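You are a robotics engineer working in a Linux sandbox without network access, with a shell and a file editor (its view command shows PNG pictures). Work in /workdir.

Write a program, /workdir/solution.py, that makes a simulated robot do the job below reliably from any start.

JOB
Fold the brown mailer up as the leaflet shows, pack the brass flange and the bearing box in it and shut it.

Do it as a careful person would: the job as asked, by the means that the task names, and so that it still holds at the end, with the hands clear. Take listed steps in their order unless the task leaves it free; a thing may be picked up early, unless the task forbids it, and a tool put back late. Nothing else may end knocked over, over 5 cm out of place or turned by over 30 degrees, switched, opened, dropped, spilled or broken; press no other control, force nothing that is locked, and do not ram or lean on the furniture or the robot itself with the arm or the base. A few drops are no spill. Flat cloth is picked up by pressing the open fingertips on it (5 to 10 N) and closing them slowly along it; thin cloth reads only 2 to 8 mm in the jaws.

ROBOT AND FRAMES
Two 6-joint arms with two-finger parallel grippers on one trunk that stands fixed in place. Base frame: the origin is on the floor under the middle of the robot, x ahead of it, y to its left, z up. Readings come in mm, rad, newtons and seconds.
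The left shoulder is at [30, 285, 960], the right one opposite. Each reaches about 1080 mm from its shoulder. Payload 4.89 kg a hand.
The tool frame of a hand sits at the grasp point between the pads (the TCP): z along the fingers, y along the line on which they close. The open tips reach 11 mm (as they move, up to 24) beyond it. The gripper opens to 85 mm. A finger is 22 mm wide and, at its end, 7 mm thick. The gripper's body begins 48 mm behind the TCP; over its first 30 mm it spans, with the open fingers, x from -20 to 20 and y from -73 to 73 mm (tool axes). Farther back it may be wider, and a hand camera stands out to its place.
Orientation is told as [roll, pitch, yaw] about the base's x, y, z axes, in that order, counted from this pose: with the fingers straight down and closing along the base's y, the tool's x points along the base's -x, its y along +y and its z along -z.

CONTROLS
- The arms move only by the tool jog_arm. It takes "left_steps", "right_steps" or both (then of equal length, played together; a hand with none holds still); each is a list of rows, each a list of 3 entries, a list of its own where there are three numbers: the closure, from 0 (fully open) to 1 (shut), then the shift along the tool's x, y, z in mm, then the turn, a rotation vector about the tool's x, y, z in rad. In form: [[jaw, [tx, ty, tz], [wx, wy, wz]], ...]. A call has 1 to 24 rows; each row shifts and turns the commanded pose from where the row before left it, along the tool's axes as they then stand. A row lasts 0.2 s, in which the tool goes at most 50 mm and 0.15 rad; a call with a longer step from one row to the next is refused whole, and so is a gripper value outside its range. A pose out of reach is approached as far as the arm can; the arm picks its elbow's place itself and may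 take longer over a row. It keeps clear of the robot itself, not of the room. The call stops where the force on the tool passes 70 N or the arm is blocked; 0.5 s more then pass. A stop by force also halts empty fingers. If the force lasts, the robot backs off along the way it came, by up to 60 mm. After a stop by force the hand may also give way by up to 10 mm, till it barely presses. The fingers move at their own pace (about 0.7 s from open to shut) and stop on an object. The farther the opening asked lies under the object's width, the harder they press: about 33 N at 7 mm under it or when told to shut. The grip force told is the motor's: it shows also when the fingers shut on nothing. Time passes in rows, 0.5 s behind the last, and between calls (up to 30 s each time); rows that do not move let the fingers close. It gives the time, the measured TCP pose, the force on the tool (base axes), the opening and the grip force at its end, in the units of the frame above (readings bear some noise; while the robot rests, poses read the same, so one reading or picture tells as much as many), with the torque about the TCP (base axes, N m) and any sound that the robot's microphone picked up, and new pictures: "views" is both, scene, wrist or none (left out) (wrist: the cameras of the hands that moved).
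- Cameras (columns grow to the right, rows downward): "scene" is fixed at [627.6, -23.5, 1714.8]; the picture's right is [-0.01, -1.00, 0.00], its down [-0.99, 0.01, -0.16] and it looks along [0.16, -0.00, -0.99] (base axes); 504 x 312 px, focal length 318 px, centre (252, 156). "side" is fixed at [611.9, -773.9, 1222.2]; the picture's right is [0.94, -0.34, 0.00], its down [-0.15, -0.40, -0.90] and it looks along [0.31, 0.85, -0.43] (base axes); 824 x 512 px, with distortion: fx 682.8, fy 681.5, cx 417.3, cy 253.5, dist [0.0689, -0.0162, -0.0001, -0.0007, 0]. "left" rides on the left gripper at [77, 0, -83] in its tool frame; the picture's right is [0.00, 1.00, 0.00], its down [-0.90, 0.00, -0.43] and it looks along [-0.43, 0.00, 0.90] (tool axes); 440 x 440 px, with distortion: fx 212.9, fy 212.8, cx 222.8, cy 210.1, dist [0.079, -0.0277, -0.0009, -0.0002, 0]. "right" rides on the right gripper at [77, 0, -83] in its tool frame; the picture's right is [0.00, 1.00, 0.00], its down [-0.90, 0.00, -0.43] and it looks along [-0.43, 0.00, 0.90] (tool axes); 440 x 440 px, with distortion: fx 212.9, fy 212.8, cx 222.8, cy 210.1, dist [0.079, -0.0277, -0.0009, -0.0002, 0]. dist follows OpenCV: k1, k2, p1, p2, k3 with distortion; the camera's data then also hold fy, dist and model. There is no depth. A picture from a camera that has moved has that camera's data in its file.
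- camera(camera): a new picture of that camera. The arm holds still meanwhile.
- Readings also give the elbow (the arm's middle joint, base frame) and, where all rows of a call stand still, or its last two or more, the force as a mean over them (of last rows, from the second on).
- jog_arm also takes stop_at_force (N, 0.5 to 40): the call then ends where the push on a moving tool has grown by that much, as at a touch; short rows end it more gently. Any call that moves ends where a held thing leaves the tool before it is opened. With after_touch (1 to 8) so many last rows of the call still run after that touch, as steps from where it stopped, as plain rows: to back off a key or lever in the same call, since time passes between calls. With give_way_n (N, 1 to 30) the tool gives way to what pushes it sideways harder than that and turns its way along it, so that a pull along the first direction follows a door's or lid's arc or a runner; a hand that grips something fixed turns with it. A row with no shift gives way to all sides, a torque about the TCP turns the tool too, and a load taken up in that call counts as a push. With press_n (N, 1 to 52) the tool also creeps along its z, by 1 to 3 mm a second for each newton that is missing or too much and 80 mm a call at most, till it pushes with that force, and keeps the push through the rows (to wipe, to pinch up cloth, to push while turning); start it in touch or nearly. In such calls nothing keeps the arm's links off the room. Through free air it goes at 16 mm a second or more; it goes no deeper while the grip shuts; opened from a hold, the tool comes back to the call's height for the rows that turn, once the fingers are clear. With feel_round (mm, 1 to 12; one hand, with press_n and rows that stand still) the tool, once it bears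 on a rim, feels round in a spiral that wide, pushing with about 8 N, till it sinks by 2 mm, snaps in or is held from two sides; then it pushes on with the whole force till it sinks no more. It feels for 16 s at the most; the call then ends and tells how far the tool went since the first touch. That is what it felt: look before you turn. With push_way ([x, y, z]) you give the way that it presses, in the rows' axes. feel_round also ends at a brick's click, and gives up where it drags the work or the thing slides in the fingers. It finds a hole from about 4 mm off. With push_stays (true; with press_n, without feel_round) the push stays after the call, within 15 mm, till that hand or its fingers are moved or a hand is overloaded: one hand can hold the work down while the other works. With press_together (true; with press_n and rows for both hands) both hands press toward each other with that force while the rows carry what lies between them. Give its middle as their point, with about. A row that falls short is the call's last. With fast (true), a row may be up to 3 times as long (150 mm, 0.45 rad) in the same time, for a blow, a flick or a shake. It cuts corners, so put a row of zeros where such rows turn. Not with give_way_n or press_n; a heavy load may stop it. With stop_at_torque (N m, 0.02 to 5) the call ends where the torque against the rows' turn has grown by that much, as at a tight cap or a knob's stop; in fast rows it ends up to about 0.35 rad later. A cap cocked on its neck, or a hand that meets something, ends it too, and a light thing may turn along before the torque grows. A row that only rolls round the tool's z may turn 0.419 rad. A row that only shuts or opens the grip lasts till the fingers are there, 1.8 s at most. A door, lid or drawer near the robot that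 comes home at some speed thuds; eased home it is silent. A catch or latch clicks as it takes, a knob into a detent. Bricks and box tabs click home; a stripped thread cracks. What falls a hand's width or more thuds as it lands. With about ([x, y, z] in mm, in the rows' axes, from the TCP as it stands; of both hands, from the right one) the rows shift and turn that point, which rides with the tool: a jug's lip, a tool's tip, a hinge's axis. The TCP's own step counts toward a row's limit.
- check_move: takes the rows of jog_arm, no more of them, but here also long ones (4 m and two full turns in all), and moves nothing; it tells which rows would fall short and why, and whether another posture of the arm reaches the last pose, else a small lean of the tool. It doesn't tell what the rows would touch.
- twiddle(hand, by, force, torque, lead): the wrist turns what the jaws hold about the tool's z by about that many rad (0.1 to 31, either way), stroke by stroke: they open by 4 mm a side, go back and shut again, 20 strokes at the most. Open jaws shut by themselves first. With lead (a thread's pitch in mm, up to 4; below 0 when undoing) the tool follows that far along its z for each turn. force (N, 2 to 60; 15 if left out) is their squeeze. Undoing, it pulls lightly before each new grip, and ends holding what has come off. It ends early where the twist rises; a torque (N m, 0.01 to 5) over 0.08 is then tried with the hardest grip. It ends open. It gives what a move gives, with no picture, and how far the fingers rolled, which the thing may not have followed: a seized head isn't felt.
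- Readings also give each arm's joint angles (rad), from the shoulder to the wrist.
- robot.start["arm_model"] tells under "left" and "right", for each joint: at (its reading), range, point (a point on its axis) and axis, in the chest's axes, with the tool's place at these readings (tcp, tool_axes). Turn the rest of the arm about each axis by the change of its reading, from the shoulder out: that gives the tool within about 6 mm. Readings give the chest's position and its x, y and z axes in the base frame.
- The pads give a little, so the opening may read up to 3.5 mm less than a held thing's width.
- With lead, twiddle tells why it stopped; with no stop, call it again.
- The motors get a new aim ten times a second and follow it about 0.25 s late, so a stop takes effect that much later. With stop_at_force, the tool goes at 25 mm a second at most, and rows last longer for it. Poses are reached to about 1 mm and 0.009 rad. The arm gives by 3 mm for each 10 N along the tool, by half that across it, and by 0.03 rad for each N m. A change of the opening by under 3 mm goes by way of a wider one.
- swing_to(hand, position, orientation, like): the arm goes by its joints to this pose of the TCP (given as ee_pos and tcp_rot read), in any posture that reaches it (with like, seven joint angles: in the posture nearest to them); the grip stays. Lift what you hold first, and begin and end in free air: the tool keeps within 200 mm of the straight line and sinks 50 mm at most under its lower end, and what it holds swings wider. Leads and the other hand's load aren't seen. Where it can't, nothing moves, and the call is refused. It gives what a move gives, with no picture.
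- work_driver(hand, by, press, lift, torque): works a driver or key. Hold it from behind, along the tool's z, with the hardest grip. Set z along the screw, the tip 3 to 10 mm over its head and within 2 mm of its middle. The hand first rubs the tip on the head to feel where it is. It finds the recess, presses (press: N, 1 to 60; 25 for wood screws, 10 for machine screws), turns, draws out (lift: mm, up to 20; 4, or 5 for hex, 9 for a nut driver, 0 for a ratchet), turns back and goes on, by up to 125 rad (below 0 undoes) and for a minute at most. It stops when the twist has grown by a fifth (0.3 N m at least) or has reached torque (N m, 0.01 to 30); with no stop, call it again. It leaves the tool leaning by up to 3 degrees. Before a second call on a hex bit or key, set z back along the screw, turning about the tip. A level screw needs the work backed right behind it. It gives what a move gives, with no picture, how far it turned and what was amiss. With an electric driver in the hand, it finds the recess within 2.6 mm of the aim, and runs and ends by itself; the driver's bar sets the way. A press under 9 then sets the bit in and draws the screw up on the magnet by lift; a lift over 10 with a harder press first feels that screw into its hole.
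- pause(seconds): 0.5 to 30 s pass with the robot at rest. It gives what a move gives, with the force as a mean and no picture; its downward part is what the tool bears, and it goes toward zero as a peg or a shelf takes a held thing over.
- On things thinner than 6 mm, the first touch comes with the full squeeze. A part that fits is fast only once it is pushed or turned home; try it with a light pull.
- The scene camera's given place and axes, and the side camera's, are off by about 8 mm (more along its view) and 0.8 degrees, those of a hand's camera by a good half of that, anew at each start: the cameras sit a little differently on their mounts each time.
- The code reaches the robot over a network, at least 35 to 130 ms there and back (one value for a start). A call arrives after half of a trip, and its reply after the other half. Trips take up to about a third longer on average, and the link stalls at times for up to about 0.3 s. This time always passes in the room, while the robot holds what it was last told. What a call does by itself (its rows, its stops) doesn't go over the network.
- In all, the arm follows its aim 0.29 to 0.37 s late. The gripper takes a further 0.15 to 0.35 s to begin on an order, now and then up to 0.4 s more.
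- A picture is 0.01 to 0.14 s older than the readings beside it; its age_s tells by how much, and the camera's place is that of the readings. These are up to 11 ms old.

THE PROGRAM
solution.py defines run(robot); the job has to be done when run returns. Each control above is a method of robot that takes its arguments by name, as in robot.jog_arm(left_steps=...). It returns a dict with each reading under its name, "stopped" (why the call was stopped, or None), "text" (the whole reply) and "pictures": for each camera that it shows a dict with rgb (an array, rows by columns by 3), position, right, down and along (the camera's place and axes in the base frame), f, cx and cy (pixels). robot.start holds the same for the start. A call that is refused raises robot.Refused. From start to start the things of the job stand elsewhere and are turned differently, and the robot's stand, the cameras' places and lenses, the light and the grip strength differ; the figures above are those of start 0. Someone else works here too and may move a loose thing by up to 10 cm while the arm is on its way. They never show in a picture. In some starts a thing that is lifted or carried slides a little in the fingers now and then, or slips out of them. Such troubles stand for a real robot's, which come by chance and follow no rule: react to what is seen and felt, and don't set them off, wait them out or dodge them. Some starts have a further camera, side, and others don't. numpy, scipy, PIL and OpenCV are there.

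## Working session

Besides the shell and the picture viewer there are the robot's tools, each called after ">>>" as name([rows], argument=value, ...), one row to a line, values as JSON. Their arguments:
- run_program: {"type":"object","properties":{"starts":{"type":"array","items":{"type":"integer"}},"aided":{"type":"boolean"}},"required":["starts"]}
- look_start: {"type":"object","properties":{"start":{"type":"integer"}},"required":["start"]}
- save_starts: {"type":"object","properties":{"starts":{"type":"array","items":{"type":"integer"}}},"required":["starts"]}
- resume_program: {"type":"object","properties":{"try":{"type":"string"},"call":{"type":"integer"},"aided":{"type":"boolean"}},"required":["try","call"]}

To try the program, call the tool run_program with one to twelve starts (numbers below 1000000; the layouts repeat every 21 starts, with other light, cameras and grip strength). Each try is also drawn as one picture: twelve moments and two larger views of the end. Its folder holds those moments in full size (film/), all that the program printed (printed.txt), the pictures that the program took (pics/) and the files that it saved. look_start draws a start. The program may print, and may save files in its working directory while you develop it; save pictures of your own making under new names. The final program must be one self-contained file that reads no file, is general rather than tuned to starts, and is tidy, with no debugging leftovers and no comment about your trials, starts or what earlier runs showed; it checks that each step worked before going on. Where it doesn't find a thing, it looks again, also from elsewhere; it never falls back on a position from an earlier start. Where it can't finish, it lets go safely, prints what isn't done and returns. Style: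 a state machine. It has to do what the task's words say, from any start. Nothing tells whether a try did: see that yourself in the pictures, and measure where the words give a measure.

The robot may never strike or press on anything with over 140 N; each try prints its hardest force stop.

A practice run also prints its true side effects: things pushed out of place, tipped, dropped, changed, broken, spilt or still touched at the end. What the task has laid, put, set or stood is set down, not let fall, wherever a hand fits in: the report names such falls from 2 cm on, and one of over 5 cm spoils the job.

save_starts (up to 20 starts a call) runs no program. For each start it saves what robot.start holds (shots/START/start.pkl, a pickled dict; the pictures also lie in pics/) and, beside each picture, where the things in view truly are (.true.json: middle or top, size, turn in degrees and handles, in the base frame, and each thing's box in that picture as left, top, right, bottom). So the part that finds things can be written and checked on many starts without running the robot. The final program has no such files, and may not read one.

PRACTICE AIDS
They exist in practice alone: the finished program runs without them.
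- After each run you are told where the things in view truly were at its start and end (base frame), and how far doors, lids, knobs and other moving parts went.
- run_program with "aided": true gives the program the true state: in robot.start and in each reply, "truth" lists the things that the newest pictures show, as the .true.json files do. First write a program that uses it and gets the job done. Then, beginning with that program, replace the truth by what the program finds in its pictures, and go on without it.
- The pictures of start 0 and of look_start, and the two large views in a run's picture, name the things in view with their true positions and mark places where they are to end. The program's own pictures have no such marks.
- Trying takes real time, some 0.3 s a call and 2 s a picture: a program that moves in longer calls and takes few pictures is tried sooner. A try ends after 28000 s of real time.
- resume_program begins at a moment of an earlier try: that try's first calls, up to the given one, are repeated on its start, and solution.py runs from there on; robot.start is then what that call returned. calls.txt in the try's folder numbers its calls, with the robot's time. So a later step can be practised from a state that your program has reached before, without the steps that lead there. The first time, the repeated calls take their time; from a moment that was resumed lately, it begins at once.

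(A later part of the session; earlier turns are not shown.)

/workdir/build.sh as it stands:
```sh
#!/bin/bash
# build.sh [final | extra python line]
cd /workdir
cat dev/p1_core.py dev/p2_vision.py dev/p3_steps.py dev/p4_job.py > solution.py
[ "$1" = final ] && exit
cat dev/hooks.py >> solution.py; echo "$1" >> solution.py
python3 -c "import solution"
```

```bash
cd /workdir && cat dev/p3_steps.py
```

```text
# ---------------------------------------------------------------- touching the mailer

TIP_HULL = np.array([(sx * x, sy * y, z) for sx in (-1, 1) for sy in (-1, 1)
                     for x, y, z in ((7, 7, 0), (10, 8, -1.2), (11, 13, -6))], float)


def touching(box, point, outward, z, x):
    """The shut fingertip laid against the face of a panel whose middle plane passes through point."""
    stand_off = CARD / 2 + np.max(TIP_HULL @ axes(z, x).T @ -outward)
    return box.pose(point + stand_off * outward, z, x)


def on_wall(box, wall, angle, x, r, z, cam):
    """The fingertip on the outside of the front or back wall, r from its crease, when it stands at this angle."""
    along, outward = vec(0, wall * cos(angle), sin(angle)), vec(0, wall * sin(angle), -cos(angle))
    return touching(box, vec(x, wall * HINGE_Y, HINGE_Z) + r * along, outward, z, cam)


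def sweep(first, last, pitch=8):
    return np.linspace(first, last, int(abs(last - first) / pitch) + 2)


def hold_down(arms, hand, box, spot, z, cam, way):
    """Presses the card on the table with the shut fingertip, which comes by the points in way. Returns the way."""
    way = [box.pose(p, z, cam) for p in way] + [raised(touching(box, vec(*spot, HINGE_Z), UP, z, cam), 8)]
    arms.set_out(hand, way[0])
    arms.go(hand, *way)
    arms.go(hand, backed(raised(way[-1], -18), -2), step=5, rest=1)
    if arms.force(hand)[2] < 8:
        raise Trouble('the holding finger does not bear on the card')
    arms.go(hand, shifted(arms.aim[hand], 0.2 * arms.force(hand) * (1, 1, 0)), rest=1)
    return way


def hold_floor(arms, box, end):
    """Holds the mailer down with the hand that is not at this end."""
    return hold_down(arms, box.hand_at(-end, 0, 0), box, (-27 * end, 4), (end * sin(8), sin(8), -1),
                     (-end * cos(50), -sin(50), 0), [(-70 * end, -40, 170), (-34 * end, -4, 70)])


def release(arms, hand, way):
    arms.go(hand, way[-1], step=7)
    arms.go(hand, *way[::-1])


def dive_under(arms, hand, beside, under):
    """Lowers the fingertip past the table's edge beside a panel, and brings it under the panel."""
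    arms.go(hand, raised(beside, 52))
    if arms.go(hand, beside, step=5, stop_at_force=12):
        raise Trouble('the finger met the table')
    arms.go(hand, under, step=20)


def move_mailer(arms, box, goal):
    """Pinches the front wall from above and slides the mailer to the goal."""
    hand = box.hand_at(0, -1, 0) if abs(box.Q[0, 0]) > 0.5 else 'right'
    cam = (-SIDE[hand], 0, 0)

    def grip(frame, gap, lift=0):
        return opened(frame.pose((0, -HINGE_Y, 28 + lift), -UP, cam), gap)
    arms.set_out(hand, grip(box, 40, 130))
    arms.go(hand, grip(box, 40), step=25)
    arms.grip(hand, 0)
    if not 1.5 < arms.gap(hand) < 6:
        raise Trouble('the front wall is not in the jaws')
    spin = wrap(goal.yaw - box.yaw)
    way = [Frame(*(box.origin + (goal.origin - box.origin) * k)[:2], box.yaw + spin * k) for k in np.linspace(0, 1, 16)]
    arms.go(hand, *[grip(frame, 0, 2) for frame in way], grip(goal, 0), rest=1)
    arms.grip(hand, 28)
    arms.go(hand, grip(goal, 28, 130), step=30)
    arms.stand_by(hand)


# ---------------------------------------------------------------- dragging the flat blank

def find_press_spots():
    """Points of the blank that lie well away from its edges and creases, where a fingertip would catch."""
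    grid = [(x, y) for x in range(-210, 211, 10) for y in range(-115, 270, 10)]
    return np.array([(x, y, 0) for panel in PANELS.values() for x, y in grid
                     if cv2.pointPolygonTest(panel.corners[:, :2].astype(np.float32), (x, y), True) >= 19], float)


PRESS_SPOTS = find_press_spots()
DRAG_LEAN = {h: vec(0.3, -0.2 * SIDE[h], -1) for h in HANDS}


def plan_drag(box, shift, spin, edge):
    """Two fingertip paths, as far apart as can be, that shift and turn the blank so. They overshoot, as fingers slip."""
    tips = np.stack([box.point(*MIDDLE) + shift * (0.5 + k / 0.82)
                     + (PRESS_SPOTS - MIDDLE) @ turn(UP, box.yaw + spin * (0.5 + k / 0.82)).T
                     for k in np.linspace(-0.5, 0.5, 7)], 1)
    on_table = (tips[..., 0] > edge + 20).all(1)
    left, right = (tips[on_table & in_reach(h, tips + 80 * UP, DRAG_LEAN[h], 30).all(1)] for h in HANDS)
    if not len(left) or not len(right):
        return 0, None
    between = left[:, None, [0, -1]] - right[None, :, [0, -1]]
    span = np.linalg.norm(between[:, :, 0], axis=-1)
    span[(between[..., 1] < np.maximum(130, 0.9 * np.abs(between[..., 0]))).any(-1)] = 0
    i, j = np.unravel_index(np.argmax(span), span.shape)
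    return span[i, j], {'left': left[i], 'right': right[j]}


def drag_blank(arms, box, goal, edge):
    """One stroke of two fingertips pressed on the blank, toward the goal. Returns where the blank should then be."""
    spin, target = wrap(goal.yaw - box.yaw), goal.point(*MIDDLE)
    if abs(spin) > 12:
        target[0] = edge + 105
    shift = target - box.point(*MIDDLE)
    shift *= 90 / max(np.linalg.norm(shift), 90)
    spin = float(np.clip(spin, -46, 46))
    for share, least_span in ((1, 260), (0.6, 240), (0.3, 200), (0, 130)):
        span, path = plan_drag(box, shift, spin * share, edge)
        if span >= least_span:
            break
    else:
        raise Trouble('the blank is out of reach')

    def both(points, **options):
        return arms.move({h: [tip_pose(path[h][k] + height * UP, axes(DRAG_LEAN[h], (-1, 0, 0))) for k, height in points]
                          for h in HANDS}, **options)
    both([(0, 80), (0, 30)])
    caught = both([(0, 0.5)], step=5, stop_at_force=25) or both([(k, 0.5) for k in range(1, 7)], step=20, stop_at_force=25)
    arms.move({h: [raised(arms.aim[h], 16), raised(arms.aim[h], 80)] for h in HANDS})
    if caught:
        return box
    turned = box.changed(by=(0, 0, spin * share))
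    return turned.changed(by=box.point(*MIDDLE) + shift - turned.point(*MIDDLE))


# ---------------------------------------------------------------- walls and ears
# A crease keeps about 0.6 of its bend, so each panel is bent well past upright and held there.

def raise_wall(arms, box, wall):
    """Folds up the front or back wall, whose near end lies beyond the table's edge."""
    end = -1 if box.Q[0, 0] > 0 else 1
    worker, holder = box.hand_at(0, wall, 0), box.hand_at(0, -wall, 0)
    z, cam = (-0.15 * end, -wall * sin(48), -cos(48)), (end, 0, 0)
    slant = (0, sin(50), -cos(50))
    if wall > 0:
        hold = hold_down(arms, holder, box, (-5 * end, -26), slant, cam, [(-5 * end, -110, 100), (-5 * end, -45, 30)])
        length, x, lift_at, r = 216, 60 * end, 196, 46
    else:
        hold = hold_down(arms, holder, box, (-35 * end, 24), (0, sin(14), -cos(14)), (0, -1, 0),
                         [(230 * end, 150, 170), (230 * end, -20, 130), (-35 * end, -10, 90), (-35 * end, 18, 30)])
        length, x, lift_at, r = WALL_HEIGHT, 64 * end, 44, 44

    def arc(first, last, r, x):
        return [on_wall(box, wall, angle, x, r, z, cam) for angle in sweep(first, last)]
    beside, under = (box.pose((x, wall * (HINGE_Y + length + y), -36), z, cam) for y in (18, -15))
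    arms.set_out(worker, raised(beside, 180))
    dive_under(arms, worker, beside, under)
    arms.go(worker, *arc(0, 88, lift_at, x), *arc(90, 90, r, x), step=20)
    first = 90
    if wall > 0:
        # The lid comes down where the holding finger is, so that finger moves to the far front ear half way.
        first = 45
        arms.go(worker, *arc(90, 128, r, x), *arc(128, first, r, x), *arc(first, first, r, -62 * end))
        x = -62 * end
        release(arms, holder, hold)
        hold = hold_down(arms, holder, box, (-104 * end, -94), slant, cam, [(-104 * end, -140, 70)])
    arms.go(worker, *arc(first, 163, r, x), rest=2)
    arms.pause(6)
    back = arc(163, 75, r, x)
    arms.go(worker, *back, backed(back[-1], 30), raised(backed(back[-1], 130), 20), step=25)
    release(arms, holder, hold)
    arms.stand_by(worker, holder)


def fold_ears(arms, box, end):
    """Folds in the two ears at one end."""
    worker, holder = box.hand_at(end, 0, 0), box.hand_at(-end, 0, 0)
    hold = hold_floor(arms, box, end)
    z, cam = (-end * sin(58), 0, -cos(58)), (0, -1, 0)
    for wall, first in (1, -34), (-1, -42):
        def at(angle):
            r = np.interp(angle, (50, 100), (38, 31))        # far out at first, to pass the lid's wing
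            along, outward = vec(end * cos(angle), -wall * sin(angle), 0), vec(end * sin(angle), wall * cos(angle), 0)
            return touching(box, vec(end * EAR_X, wall * (HINGE_Y + 2), 22) + r * along, outward, z, cam)
        outside = shifted(at(first), box.Q @ vec(end * 55, wall * 5, 8))
        if wall > 0:
            arms.set_out(worker, raised(backed(outside, 40), 110))
        arms.go(worker, backed(outside, 30), outside, at(first), step=30)
        arms.go(worker, *[at(angle) for angle in sweep(-30, 146, 13)], rest=2)
        arms.pause(5)
        if np.linalg.norm(arms.force(worker)) < 0.35:
            raise Trouble('no ear bears on the finger')
        arms.go(worker, *[at(angle) for angle in sweep(146, 65, 17)], backed(at(65), 75), step=30)
    arms.go(worker, raised(arms.aim[worker], 100))
    release(arms, holder, hold)
    arms.stand_by(worker, holder)


def true_up_walls(arms, box, end):
    """Pushes the front and back walls upright: leaning out, they lift the ears into the side wall's way."""
    worker = box.hand_at(end, 0, 0)
    for wall in (-1, 1):
        def at(angle):
            return on_wall(box, wall, angle, 70 * end, 36, (-end * sin(55), -0.35 * wall, -cos(55)), (0, -1, 0))
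        if wall < 0:
            arms.set_out(worker, raised(backed(at(62), 120), 60))
        arms.go(worker, backed(at(62), 110), at(62), step=30)
        arms.go(worker, at(80), at(88), at(94), step=6, rest=2)
        arms.go(worker, at(65), step=10)
        arms.go(worker, backed(at(65), 110), step=30)


def fold_side(arms, box, end, true_up):
    """Raises the side wall at one end and rolls its inner half over, till its tabs are in their slots."""
    worker, holder = box.hand_at(end, 0, 0), box.hand_at(-end, 0, 0)
    hold = hold_floor(arms, box, end)
    z, cam = (-end * sin(48), 0.15, -cos(48)), (0, -1, 0)

    def at(angle, r, y=-37):
        along, outward = vec(end * cos(angle), 0, sin(angle)), vec(end * sin(angle), 0, -cos(angle))
        return touching(box, vec(end * SIDE_X, y, HINGE_Z) + r * along, outward, z, cam)

    def astride(tilt, x, height, gap):
        """The open jaws over the wall, the outer fingertip at (x, height)."""
        inward = vec(-end * cos(tilt), 0, sin(tilt))
        return box.pose(vec(end * x, -3, height) + inward * gap / 2, (-end * sin(tilt), 0.08, -cos(tilt)), cam, gap)

    def on_top(height):
        return box.pose((end * EAR_X, 0, height), (0, 0.08, -1), cam)

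    def check_gap(most, what):
        if arms.gap(worker) > most:
            raise Trouble(what)
    half_rolled = box.folds['top', end] + box.folds['inner', end] > 45
    if half_rolled:
        behind = [astride(60, SIDE_X + 50 * cos(angle), 50 * sin(angle), 52)
                  for angle in sweep(np.clip(box.folds['outer', end] - 18, 12, 60), 72)]
        first = raised(backed(behind[0], 80), 20)
    else:
        beside, under = (box.pose((end * x, -37, -36), z, cam) for x in (232, 197))
        first = raised(beside, 130)
    if true_up:
        true_up_walls(arms, box, end)
        arms.go(worker, first)
    else:
        arms.set_out(worker, raised(first, 50))
    if half_rolled:
        arms.go(worker, first, backed(behind[0], 50), step=30)
        arms.go(worker, *behind, step=10)
    else:
        dive_under(arms, worker, beside, under)
        arms.go(worker, *[at(angle, 105 - angle / 6) for angle in range(0, 61, 10)], at(72, 88, -18), at(72, 78, -3), step=20)
        arms.grip(worker, 52)
    roll = (60, 104, 54), (60, 90, 52), (45, 90, 48), (30, 90, 42), (18, 90, 35), (8, 90, 28)
    arms.go(worker, *[astride(*point, 52) for point in roll], step=10, twist=0.08)
    check_gap(70, 'the side wall does not roll over')
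    for point in (6, 90, 22, 40), (3, 90, 14, 28), (0, 91, 11, 28):
        arms.go(worker, astride(*point), step=10, twist=0.08, rest=2)
    check_gap(42, 'the inner wall is caught on an ear')
    arms.go(holder, raised(hold[-1], -4), step=5)        # just off the floor, which jerks as the tabs scrape over it
    for x, height, gap in (81, 12, 18), (EAR_X, 14, 4), (EAR_X, 11, 9), (EAR_X, 9, 12):
        arms.go(worker, astride(0, x + gap / 2, height, gap), step=10, twist=0.08, rest=4)
    arms.go(worker, astride(0, 98, 12, 26), rest=2)
    arms.go(worker, astride(0, 98, 80, 26), step=25)
    arms.go(worker, on_top(80), rest=3)
    check_gap(2, 'the side wall has come up with the jaws')
    arms.go(worker, on_top(67), on_top(51), step=5, rest=2)
    arms.go(worker, on_top(70), step=7)
    arms.go(worker, on_top(170))
    release(arms, holder, hold)
    arms.stand_by(worker, holder)


# ---------------------------------------------------------------- carrying the items

Grip = namedtuple('Grip', 'open shut width height pitches')
GRIPS = {BEARING_BOX: Grip(80, 45, 56, 6.5, (15, 22, 30)),        # by its sides
         FLANGE: Grip(50, 22, 32, 9.5, (4, 7, 10))}               # by its hub, the fingertips on the disc
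CARRY = 36                                                        # height of the fingertips over the table


class Load:
    """One item in one hand. The jaws close along the X of the frames given, and the fingers lean toward their Y.

    For the pick-up they lean away from the shoulder, or toward the mailer if the item lies close beside it.
    """

    def __init__(self, arms, hand, item, place, box):
        self.arms, self.hand, self.item, self.grip = arms, hand, item, GRIPS[item]
        lean = box.origin - place.origin
        if np.linalg.norm(lean) > 180:
            lean = place.origin - shoulder(hand)
        yaw = math.degrees(math.atan2(lean[1], lean[0])) - 90
        self.place = Frame(*place.origin[:2], yaw + (wrap(place.yaw - yaw, 90) if item is BEARING_BOX else 0))
        for pitch in self.grip.pitches:
            self.z = vec(0, sin(pitch), -cos(pitch))
            if in_reach(hand, self.place.point(0, 0, 70), self.place.Q @ self.z):
                return
        raise Trouble(f'the {item.name} is out of reach')

    def at(self, frame, x, y, height, gap=None):
        pose = frame.pose((x, y, height), self.z, (0, -1, 0), self.grip.width)
        return opened(pose, self.grip.shut if gap is None else gap)

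    def check(self):
        if abs(self.arms.gap(self.hand) - self.grip.width) > 5:
            raise Trouble(f'the {self.item.name} is not in the jaws')

    def over(self, height, back=0):
        return self.at(self.place, 0, -back, height, self.grip.open)

    def pick_up(self):
        self.arms.go(self.hand, self.over(60), step=30)
        touched = self.arms.go(self.hand, self.over(self.grip.height - 5 * (self.item is FLANGE)), step=4, stop_at_force=5)
        if touched and self.arms.aim[self.hand].p[2] > self.over(self.grip.height + 3).p[2]:
            raise Trouble(f'a finger came down on the {self.item.name}')
        self.arms.go(self.hand, self.over(self.grip.height))
        self.arms.grip(self.hand, self.grip.shut, 3)
        self.check()
        self.carry(self.at(self.place, 0, 0, CARRY), step=15)

    def carry(self, *poses, step=30):
        self.arms.go(self.hand, *poses, step=step, twist=0.1, loaded=True)
        self.check()

    def set_down(self, frame, x, y, floor):
        height = self.grip.height + floor
        self.carry(self.at(frame, x, y, height + 14), step=20)
        if not self.arms.go(self.hand, self.at(frame, x, y, height - 7), step=3, stop_at_force=4, loaded=True):
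            raise Trouble(f'nothing bears the {self.item.name}')
        self.arms.grip(self.hand, self.grip.width + 7, 3)
        self.arms.go(self.hand, self.at(frame, x, y, 70, self.grip.width + 7), step=20)


def leave_box(arms, hand, box):
    """Draws a hand up out of the box, clear of the upright lid."""
    up = shifted(arms.aim[hand], box.Q @ vec(0, -35, 60))
    arms.go(hand, up, shifted(up, box.Q @ vec(-90 * SIDE[hand], -60, 60)), step=30)
    arms.stand_by(hand)


def push_along(arms, hand, box, item, place, goal_x):
    """Slides an item along the box's floor with the shut fingertip."""
    x, y, _ = place
    way = np.sign(goal_x - x)
    reach = 9 + item.width / 2

    def at(x, height, y=min(y, 6)):
        return box.pose((x, y, height), (0, sin(15), -cos(15)), (0, -1, 0))
    first = x - way * (reach + 7)
    arms.set_out(hand, at(-90 * SIDE[hand], 190, -95))
    arms.go(hand, at(first, 130, -35), at(first, 70), at(first, 34), step=30)
    if arms.go(hand, at(first, 9), step=5, stop_at_force=6):
        raise Trouble(f'there is no room beside the {item.name}')
    arms.go(hand, at(goal_x - way * reach, 9), step=5)
    arms.go(hand, at(goal_x - way * (reach + 6), 9), at(goal_x - way * (reach + 6), 70), step=20)
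    leave_box(arms, hand, box)


# ---------------------------------------------------------------- the lid

class Lid:
    """The lid's plane at an angle from the box's Y: s runs from its crease to the tuck, n toward its inside."""

    def __init__(self, box, angle=None):
        wall = box.folds['wall', 1]
        self.angle = wall + box.folds['lid'] if angle is None else angle
        self.hinge = vec(0, HINGE_Y + WALL_HEIGHT * cos(wall), HINGE_Z + WALL_HEIGHT * sin(wall))
        self.s, self.n = vec(0, cos(self.angle), sin(self.angle)), vec(0, -sin(self.angle), cos(self.angle))

    def point(self, x, s, n=0.0):
        return self.hinge + vec(x, 0, 0) + s * self.s + n * self.n


def fold_wings(arms, box):
    """Folds both wings at once, so that the forces on the lid cancel: turns them in a pinch, then squeezes them flat."""
    lid = Lid(box)
    ends = {box.hand_at(end, 0, 0): end for end in (-1, 1)}

    def both(make, *points, **options):
        arms.move({h: [make(end, *point) for point in points] for h, end in ends.items()}, **options)

    def pinch(end, fold, gap, back=0):
        out = vec(end * cos(fold), 0, 0) + sin(fold) * lid.n
        pose = box.pose(lid.point(end * WING_X, 56) + 20 * out, -cos(40) * lid.s - sin(40) * out, out)
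        return opened(backed(pose, back), gap)

    def astride(end, x, gap, behind=4.5):
        tip = lid.point(end * x, 40 + 0.4 * x, gap / 2 - behind)
        return box.pose(tip, -cos(55) * lid.s - vec(end * sin(55), 0, 0), (end, 0, 0), gap)
    for hand, end in ends.items():
        arms.set_out(hand, pinch(end, box.folds['wing', end], 30, 110))
    arms.move({h: [pinch(end, box.folds['wing', end], 30)] for h, end in ends.items()}, step=25)
    arms.move({h: [opened(arms.aim[h], 0)] for h in HANDS}, rest=2)
    if not all(1.5 < arms.gap(h) < 6 for h in HANDS):
        raise Trouble('a wing is not in the jaws')
    both(pinch, *[(fold, 0) for fold in sweep(max(box.folds['wing', end] for end in (-1, 1)), 92)], rest=2)
    both(pinch, (80, 0), (70, 0), (60, 0), (60, 24), rest=2)
    both(pinch, (60, 24, 80), step=25)
    both(astride, (165, 30))
    both(astride, (125, 30), (55, 30), step=12, rest=1)
    for point in (52, 22, 3), (52, 15, 3), (52, 10.5, 1.5), (52, 30):
        both(astride, point, rest=3)
    both(astride, (120, 30), (170, 30), step=15)
    arms.stand_by(*HANDS)


def behind_back_wall(box, slack=0):
    """The left fingertip behind the top of the back wall, where it keeps the mailer from sliding away."""
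    z = (sin(58) * cos(22), -sin(58) * sin(22), -cos(58))
    return on_wall(box, 1, box.folds['wall', 1] - slack, -30, 50, z, (0, -1, 0))


def brace_back_wall(arms, box):
    """Sets the left fingertip behind the back wall. Returns its way."""
    way = [backed(behind_back_wall(box, 11), 130), behind_back_wall(box, 11)]
    arms.set_out('left', way[0])
    arms.go('left', way[1], step=30)
    arms.go('left', behind_back_wall(box), step=5)
    return way


def crease_lid(arms, box):
    """Pinches the tuck and bends its crease, then the lid's. A push along the lid keeps the mailer on the table."""
    def pinch(angle, fold, gap=0, back=0, push=0):
        lid = Lid(box, angle)
        out = cos(fold) * lid.s + sin(fold) * lid.n
        z = -cos(lean) * out - vec(sin(lean), 0, 0)
        return opened(box.pose(lid.point(0, LID_LENGTH - push) + (14 + lean / 10 + back) * out, z, (1, 0, 0)), gap)
    angle = Lid(box).angle
    fold = min(box.folds['tuck'], 150 - angle)           # the wrist cannot come in level
    for lean in 0, 10, 20, 30:
        above = pinch(angle, fold, 56, 56)
        if in_reach('right', backed(above, -tip_length(0)).p, above.R[:, 2], 15):
            break
    arms.go('right', raised(arms.aim['right'], 60))
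    arms.set_out('right', above)
    arms.go('right', pinch(angle, fold, 56), step=20)
    arms.grip('right', 0)
    if not 1.5 < arms.gap('right') < 6:
        raise Trouble('the tuck is not in the jaws')
    arms.go('right', *[pinch(angle + (86 - angle) * k, fold + (96 - fold) * k, push=2.5) for k in np.linspace(0, 1, 14)], rest=2)
    arms.go('right', *[pinch(angle, 182 - angle, push=2) for angle in sweep(92, 128, 7)], rest=2)
    arms.go('right', *[pinch(angle, 53) for angle in (121, 114, 108)], pinch(108, 53, 24), rest=2)
    arms.go('right', pinch(108, 53, 24, 60), step=20)


def shut_lid(arms, box, angle):
    """Takes lid and tuck between the open jaws, leads the tuck in behind the front wall and presses the lid home."""
    def on_lid(angle, below, gap, lean=None, clear=0):
        """The far fingertip on the lid, this far below the tuck's crease; the fingers lean so from the lid."""
        lid = Lid(box, angle)
        lean = angle - 90 if lean is None else lean
        across = cos(lean) * lid.n + sin(lean) * lid.s
        tip = lid.point(0, LID_LENGTH - below, -CARD / 2 - clear) + across * gap / 2
        return box.pose(tip, sin(lean) * lid.n - cos(lean) * lid.s, (1, 0, 0), gap)

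    def astride(angle, below, fold, along):
        """Also the near fingertip on the tuck, this far along it."""
        ds = below + along * cos(fold) + CARD / 2 * sin(fold)
        dn = along * sin(fold) + CARD / 2 * (1 - cos(fold))
        return on_lid(angle, below, math.hypot(ds, dn), math.degrees(math.atan2(ds, dn)))
    box = box.changed({('wall', 1): 91})                 # the lid, coming down, pulls the back wall upright
    arms.go('left', behind_back_wall(box), step=2)
    first = on_lid(angle - 4, 16, 78, 1.25 * (angle - 96), clear=4)
    arms.go('right', raised(first, 70))
    arms.go('right', first, step=20)
    arms.go('right', *[on_lid(a, 16, 78, 1.25 * (a - 90)) for a in sweep(angle, 140)], step=15, rest=1)
    arms.go('right', on_lid(140, 16, 56, 62), step=4, rest=2)
    for point in (20, 60, 42), (22, 80, 39), (24, 100, 36), (28, 120, 32):
        arms.go('right', astride(140, *point), step=6, twist=0.06, rest=1)
        if np.linalg.norm(arms.force('right')) > 14:
            raise Trouble('the lid is caught in the jaws')
    down = [astride(*point)._replace(jaw=arms.aim['right'].jaw)
            for point in ((146, 29, 120, 31.2), (151, 31, 120, 29.5), (158, 31, 110, 26))]
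    gap = arms.gap('right')
    arms.go('right', *down, step=5, twist=0.06, rest=3)
    if arms.force('right')[2] > 7.5 or arms.gap('right') > gap + 6:
        raise Trouble('the tuck or a wing bears on a wall')
    arms.go('right', on_lid(159, 28, 44, 56), on_lid(160, 16, 50), step=8, twist=0.06, rest=2)
    arms.go('right', *[on_lid(a, 16, 50) for a in (165, 170, 176)], step=8)
    arms.go('right', on_lid(180, 16, 50), on_lid(184, 16, 50), step=3)
    arms.pause(5)
    arms.go('right', raised(arms.aim['right'], 15), step=3)
    arms.go('right', raised(arms.aim['right'], 100))
    arms.stand_by('right')
```

```bash
cd /workdir && cat dev/p1_core.py; cat dev/hooks.py; cat resume.sh; cat dev/trial.py
```

```text
"""Folds the brown mailer, packs the bearing box and the brass flange in it and shuts it.

The flat blank is dragged till it overhangs the table's edge, so that a fingertip can get under its walls.
The hand cameras, calibrated on the blank, tell the mailer's place and folds between the steps.
Lengths are in mm, angles in degrees and forces in N.
"""
import math
import re
from collections import Counter, namedtuple
from contextlib import suppress

import cv2
import numpy as np
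from scipy.spatial.transform import Rotation

HANDS = ('left', 'right')
SIDE = {'left': 1, 'right': -1}          # sign of base y on each hand's side
TABLE = 740.0                            # height of the table top
DOWN = np.diag([-1.0, 1.0, -1.0])        # tool axes with the fingers straight down
UP = np.array([0.0, 0.0, 1.0])

Pose = namedtuple('Pose', 'p R jaw')


class Trouble(Exception):
    """A step went wrong; the hands draw back and its state begins anew."""


class OutOfReach(Trouble):
    """A move fell short."""


# ---------------------------------------------------------------- geometry

def vec(*a):
    return np.array(a, float)


def unit(v):
    return np.asarray(v, float) / np.linalg.norm(v)


def sin(deg):
    return math.sin(math.radians(deg))


def cos(deg):
    return math.cos(math.radians(deg))


def wrap(deg, period=360.0):
    return (deg + period / 2) % period - period / 2


def turn(axis, deg):
    return cv2.Rodrigues(unit(axis) * math.radians(deg))[0]


def axes(z, x):
    """Tool axes with the fingers along z and the camera as near to x as can be."""
    z = unit(z)
    x = unit(np.asarray(x, float) - z * np.dot(x, z))
    return np.stack([x, np.cross(z, x), z], 1)


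def jaw_for(gap):
    return float(np.clip(1 - gap / 85, 0, 1))


def tip_length(gap):
    """How far the fingertips reach beyond the TCP at this opening."""
    return math.sqrt(57.15 ** 2 - (gap / 2 - 5.44) ** 2) - 32.56


def tip_pose(tip, R, gap=0.0):
    """The pose that puts the middle between the fingertips at tip."""
    return Pose(np.asarray(tip, float) - R[:, 2] * tip_length(gap), R, jaw_for(gap))


def shifted(pose, by):
    return pose._replace(p=pose.p + by)


def backed(pose, mm):
    return shifted(pose, -mm * pose.R[:, 2])


def raised(pose, mm):
    return shifted(pose, mm * UP)


def opened(pose, gap):
    return pose._replace(jaw=jaw_for(gap))


class Frame:
    """A place on the table top: origin and turn about the vertical."""

    def __init__(self, x, y, yaw):
        self.origin, self.yaw, self.Q = vec(x, y, TABLE), wrap(yaw), turn(UP, yaw)

    def point(self, *p):
        return self.origin + self.Q @ vec(*p)

    def local(self, p):
        return (np.asarray(p, float) - self.origin) @ self.Q

    def pose(self, tip, z, x, gap=0.0):
        return tip_pose(self.point(*tip), self.Q @ axes(z, x), gap)

    def hand_at(self, *p):
        """The hand on whose side of the frame's origin this point lies."""
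        return 'left' if (self.Q @ vec(*p))[1] > 0 else 'right'


# ---------------------------------------------------------------- the arms

def shoulder(hand):
    return vec(60, 420 * SIDE[hand], 960)


def in_reach(hand, tip, z, spare=0.0):
    """Whether the wrist can stand behind these fingertip places, with the fingers along z."""
    wrist = np.asarray(tip) - 266 * unit(z) - shoulder(hand)
    return np.hypot(np.hypot(wrist[..., 0], wrist[..., 1]) - 106, wrist[..., 2]) < 808 - spare


def standby(hand):
    return Pose(vec(520, 330 * SIDE[hand], 960), DOWN, 1.0)


class Arms:
    """Moves the hands along lists of poses and keeps track of their commanded poses."""

    def __init__(self, robot):
        self.robot, self.reply = robot, robot.start
        self.aim = {h: self.measured(h) for h in HANDS}
        self.clicks = 0

    def measured(self, hand):
        R = Rotation.from_euler('xyz', self.reply[hand + '_tcp_rot']).as_matrix() @ DOWN
        return Pose(vec(*self.reply[hand + '_ee_pos']), R, jaw_for(self.gap(hand)))

    def gap(self, hand):
        return float(self.reply[hand + '_grip_width'])

    def force(self, hand):
        return vec(*self.reply.get(hand + '_mean force', self.reply[hand + '_contact_force']))

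    def call(self, control, **arguments):
        try:
            self.reply = getattr(self.robot, control)(**arguments)
        except self.robot.Refused as refusal:
            raise Trouble(str(refusal))
        self.clicks += sum(line.count('click') for line in self.reply['text'].splitlines() if 'heard' in line)
        return self.reply['stopped']

    def pause(self, seconds):
        self.call('pause', seconds=seconds)

    def swing(self, hand, pose, like=None):
        """Goes through free air by the joints; this also sets the commanded pose exactly."""
        rpy = Rotation.from_matrix(pose.R @ DOWN.T).as_euler('xyz')
        why = self.call('swing_to', hand=hand, position=pose.p.tolist(), orientation=rpy.tolist(),
                        like=(like or self.reply)[hand + '_joint angles'])
        self.aim[hand] = (self.measured(hand) if why else pose)._replace(jaw=self.aim[hand].jaw)
        if why:
            raise Trouble(why)

    def _rows(self, paths, step, twist):
        """Cuts the paths into poses one row apart, the hands in step with each other."""
        rows = {h: [] for h in paths}
        last = {h: self.aim[h] for h in paths}
        for goals in zip(*paths.values()):
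            goals = dict(zip(paths, goals))
            spin = {h: Rotation.from_matrix(last[h].R.T @ g.R).as_rotvec() for h, g in goals.items()}
            n = max(max(np.linalg.norm(g.p - last[h].p) / step, np.linalg.norm(spin[h]) / twist)
                    for h, g in goals.items())
            n = max(1, math.ceil(n - 1e-6))
            for h, g in goals.items():
                for k in np.arange(1, n + 1) / n:
                    rows[h].append(Pose(last[h].p + (g.p - last[h].p) * k,
                                        last[h].R @ cv2.Rodrigues(spin[h] * k)[0], g.jaw))
            last = goals
        return rows

    def move(self, paths, step=45.0, twist=0.14, rest=0, loaded=False, **options):
        """paths: hand -> list of poses. Returns True if a force limit in options ended the move.

        Card that leaves the jaws stops a call too; unless the hand is loaded, the move then goes on.
        """
        rows = self._rows(paths, step, twist)
        rows = {h: rows[h] + rows[h][-1:] * rest for h in rows}
        restarts = 0
        while any(rows.values()):
            steps = {h + '_steps': [[b.jaw, (a.R.T @ (b.p - a.p)).tolist(),
                                     Rotation.from_matrix(a.R.T @ b.R).as_rotvec().tolist()]
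                                    for a, b in zip([self.aim[h]] + rows[h], rows[h][:24])] for h in rows}
            why = self.call('jog_arm', views='none', **steps, **options)
            if not why:
                self.aim.update({h: rows[h][:24][-1] for h in rows})
                if 'out of reach' in self.reply['text']:
                    self.aim.update({h: self.measured(h)._replace(jaw=self.aim[h].jaw) for h in rows})
                    raise OutOfReach('an arm fell short')
                rows = {h: rows[h][24:] for h in rows}
                continue
            row = re.search(r'row (\d+)', why)
            row = min(int(row.group(1)) if row else 1, len(next(iter(rows.values())))) - 1
            self.aim.update({h: self.measured(h)._replace(jaw=rows[h][row].jaw) for h in rows})
            if 'as was asked' in why:
                return True
            restarts += 1
            if loaded or 'left the tool' not in why or restarts > 3:
                raise Trouble(why)
            rows = self._rows({h: rows[h][row:] for h in rows}, step, twist)
        return False

    def go(self, hand, *poses, **options):
        return self.move({hand: list(poses)}, **options)

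    def grip(self, hand, gap, rest=2):
        self.go(hand, opened(self.aim[hand], gap), rest=rest)

    def set_out(self, hand, pose):
        """Sets the jaws as the pose has them and swings there."""
        if abs(self.aim[hand].jaw - pose.jaw) > 0.01:
            self.go(hand, self.aim[hand]._replace(jaw=pose.jaw))
        self.swing(hand, pose)

    def stand_by(self, *hands):
        for hand in hands:
            self.swing(hand, standby(hand), like=self.robot.start)


# ---- dev only
import pickle, traceback
np.set_printoptions(suppress=True, precision=1, linewidth=200)
TR, LOG, LOUD = {}, [], []
def note(*a):
    LOG.append(' '.join(str(x) for x in a))
def _short(n):
    if isinstance(n, str): return n
    return n[0] + ''.join('+' if k > 0 else '-' for k in n[1:])
def _tname(n):
    if isinstance(n, str): return {'tuck': 'tuck flap'}.get(n, n)
    side = 'right' if n[-1] > 0 else 'left'
    if n[0] == 'wall': return 'back wall' if n[1] > 0 else 'front wall'
    if n[0] == 'ear': return f"{side} {'back' if n[1] > 0 else 'front'} ear"
    return side + {'wing': ' lid wing', 'outer': ' outer wall', 'top': ' wall top', 'inner': ' inner wall'}[n[0]]
_call = Arms.call
CALLS = [0]
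def call(self, control, **k):
    why = _call(self, control, **k); CALLS[0] += 1
    if why and 'as was asked' not in why: note('   STOP', CALLS[0], why[:90])
    for l in self.reply['text'].splitlines():
        if 'heard' in l or 'short' in l: note('   ', CALLS[0], l[:120])
    if control == 'pause': note('    pause', CALLS[0], *[self.force(h) for h in HANDS])
    LOUD.append(f"{CALLS[0]} {control[:5]} " + ' | '.join(f"{h[0]} p={self.measured(h).p} g={self.gap(h):.1f} F={self.force(h)}" for h in HANDS if h + '_steps' in k or k.get('hand') == h or np.linalg.norm(self.force(h)) > 3) + (' ' + why[:60] if why else ''))
    if control == 'jog_arm':
        for h in HANDS:
            if np.linalg.norm(self.force(h)) > 35: note('    FORCE', CALLS[0], h, self.force(h))
    if SPY and control in ('jog_arm', 'pause') and (SPY[0] + '_steps' in k or control == 'pause'):
        keep = self.reply
        for cam in SPY[1]: self.robot.camera(camera=cam)
        t = TR.get('')
        LOUD.append('      ' + (f"{np.array(t['centre'][:2])} {t['yaw']:.1f} " if t else '') + ' '.join(f"{_short(n)}={TR[_tname(n)]['now']:.0f}" for n in SPY[2] if _tname(n) in TR))
    return why
SPY = None
Arms.call = call
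_look = Job.look
def look(self, *free):
    b = _look(self, *free)
    sup = fit_mailer(self.views, b, reaches=(3,))[1]
    o = f"  look c{CALLS[0]} t={self.arms.reply['clock']:.0f} {b.origin[:2] - (self.edge, 0)} {b.yaw:.1f} q={sup:.2f}"
    if '' in TR: o += f" err={b.origin[:2] - TR['']['centre'][:2]} {wrap(b.yaw - TR['']['yaw']):.1f}"
    o += ' ' + ' '.join(f"{_short(n)}={b.folds[n]:.0f}" + (f"/{TR[_tname(n)]['now']:.0f}" if _tname(n) in TR else '') for n in free)
    o += ' | ' + ' '.join(f"{_short(n)}={TR[_tname(n)]['now']:.0f}" for n in PANELS if n not in free and _tname(n) in TR and abs(TR[_tname(n)]['now'] - b.folds[n]) > 4)
    note(o)
    return b
Job.look = look
_find = find_item
def find_item(views, item, *a):
    p = _find(views, item, *a)
    note('  item', item.name[:7], views[0].name, None if p is None else p.origin[:2],
         f"err={p.origin[:2] - TR[item.name]['centre'][:2]} {wrap(p.yaw - TR[item.name]['yaw'], 90):.0f}" if p is not None and item.name in TR else '')
    return p
STOP_AT = None
def _wrap(name):
    f = getattr(Job, name)
    def g(self):
        if name == STOP_AT: return None
        note(name, f'c{CALLS[0]}')
        pickle.dump(dict(state=name, box=self.box and (*self.box.origin[:2], self.box.yaw, self.box.folds), edge=self.edge, errors=self.eyes.errors, done=self.done,
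                         work=self.work and (*self.work.origin[:2], self.work.yaw)), open(f'state_{CALLS[0]}.pkl', 'wb'))
        try: r = f(self)
        except Trouble as t:
            note('  TROUBLE', CALLS[0], str(t)[:70], *[self.box.local(self.arms.measured(h).p) for h in HANDS if self.box]); raise
        if name == 'survey':
            note('  edge', self.edge, 'err', self.box.origin[:2] - TR['']['centre'][:2] if '' in TR else '', *self.eyes.errors.values())
        return r
    setattr(Job, name, g)
for _n in 'survey clear_table drag back_wall front_wall turn_round ears sides move_in pack wings lid'.split(): _wrap(_n)
class _Robot:
    def __init__(self, r): self.r = r
    def __getattr__(self, k): return getattr(self.r, k)
    def camera(self, **k):
        reply = self.r.camera(**k); CALLS[0] += 1
        for t in reply.get('truth', []):
            TR[t['name'].replace('brown mailer', '').strip()] = t
        return reply
RESUME = None
def run(robot):
    robot = _Robot(robot)
    try:
        if RESUME:
            st = pickle.loads(RESUME[1]); CALLS[0] = RESUME[0] + 1
            robot.start = robot.pause(seconds=0.5)
            job = Job(robot)
            job.box, job.edge, job.done, job.work = Mailer(*st['box']), st['edge'], st['done'], Frame(*st['work'])
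            job.at_edge, job.on_table = Frame(job.edge + 12, 0, -90), Frame(job.edge + 58, -30, -90)
            job.eyes.errors.update(st['errors'])
            for h in HANDS: job.arms.aim[h] = opened(job.arms.aim[h], 0 if job.arms.gap(h) < 1.5 else job.arms.gap(h))
            job.state = st['state']
            if 'trial' in globals(): trial(job)
            else: job.run()
        else: Job(robot).run()
    except Exception:
        note(traceback.format_exc()); print(traceback.format_exc()[-600:])
    open('log.txt', 'w').write('\n'.join(LOG) + '\n')
    open('loud.txt', 'w').write('\n'.join(LOUD) + '\n')
#!/bin/bash
# resume.sh TRY CALL [extra line] [file with trial(job)]
cd /workdir
./build.sh "$3"
python3 -c "print('RESUME =', ($2, open('runs/$1/state_$2.pkl','rb').read()))" >> solution.py
[ -n "$4" ] && cat "$4" >> solution.py
python3 -c "import solution"
def trial(job):
    global STOP_AT
    STOP_AT = 'move_in'
    job.expect(side_folds(1) | {BACK: 85.5, FRONT: 88})
    job.run('sides')
```

```bash
cd /workdir && ls runs/055_start39 | head -20; sed -n 175,260p runs/055_start39/calls.txt | cut -c1-220; cat runs/055_start39/printed.txt
```

```text
calls.txt
film
film.png
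pics
printed.txt
solution.py
175 370.5 s swing_to
176 371.9 s swing_to
177 372.0 s camera
178 372.2 s camera
179 375.2 s jog_arm
180 376.6 s swing_to
181 378.6 s jog_arm
182 380.4 s jog_arm
183 381.5 s jog_arm
184 383.5 s swing_to
185 385.6 s jog_arm
186 388.0 s jog_arm
187 389.3 s jog_arm
188 391.7 s jog_arm
189 395.1 s jog_arm
190 397.4 s jog_arm
191 398.7 s jog_arm
192 400.3 s jog_arm
193 402.2 s jog_arm
194 403.3 s jog_arm
195 406.2 s jog_arm
196 407.4 s jog_arm
197 410.3 s jog_arm
198 412.6 s jog_arm
199 417.4 s jog_arm
200 418.7 s jog_arm
201 420.1 s jog_arm
202 421.4 s jog_arm
203 423.1 s jog_arm
204 424.8 s jog_arm
205 426.6 s jog_arm
206 428.4 s jog_arm
207 430.2 s jog_arm
208 431.5 s jog_arm
209 432.9 s jog_arm
210 434.5 s jog_arm
211 437.1 s jog_arm
212 438.4 s jog_arm
213 439.8 s jog_arm
214 440.9 s jog_arm
215 442.9 s jog_arm
216 444.7 s swing_to
217 446.1 s swing_to
218 447.5 s swing_to
219 449.7 s swing_to
220 449.9 s camera
221 450.0 s camera
222 453.3 s jog_arm
223 454.6 s swing_to
224 456.0 s swing_to
225 456.1 s camera
226 456.3 s camera
227 459.8 s jog_arm
228 461.2 s swing_to
229 463.1 s jog_arm
230 464.9 s jog_arm
231 466.0 s jog_arm
232 468.0 s swing_to
233 470.2 s jog_arm
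234 472.5 s jog_arm
235 473.9 s jog_arm
236 475.4 s jog_arm
237 478.7 s jog_arm
238 481.1 s jog_arm
239 482.4 s jog_arm
240 484.8 s jog_arm
241 486.4 s jog_arm
242 487.7 s jog_arm
243 489.8 s jog_arm
244 494.6 s jog_arm
245 497.1 s jog_arm
246 499.0 s jog_arm
247 500.5 s jog_arm
248 502.2 s swing_to
249 504.3 s jog_arm
250 506.0 s jog_arm
251 507.7 s swing_to
252 509.0 s swing_to
253 510.6 s swing_to
254 510.7 s camera
255 510.8 s camera
256 516.3 s jog_arm
257 517.8 s swing_to
258 519.7 s jog_arm
259 521.4 s jog_arm
260 522.6 s jog_arm
sides: the tabs were not heard to click home
sides: the side wall does not roll over
The mailer is folded, packed and shut.
```

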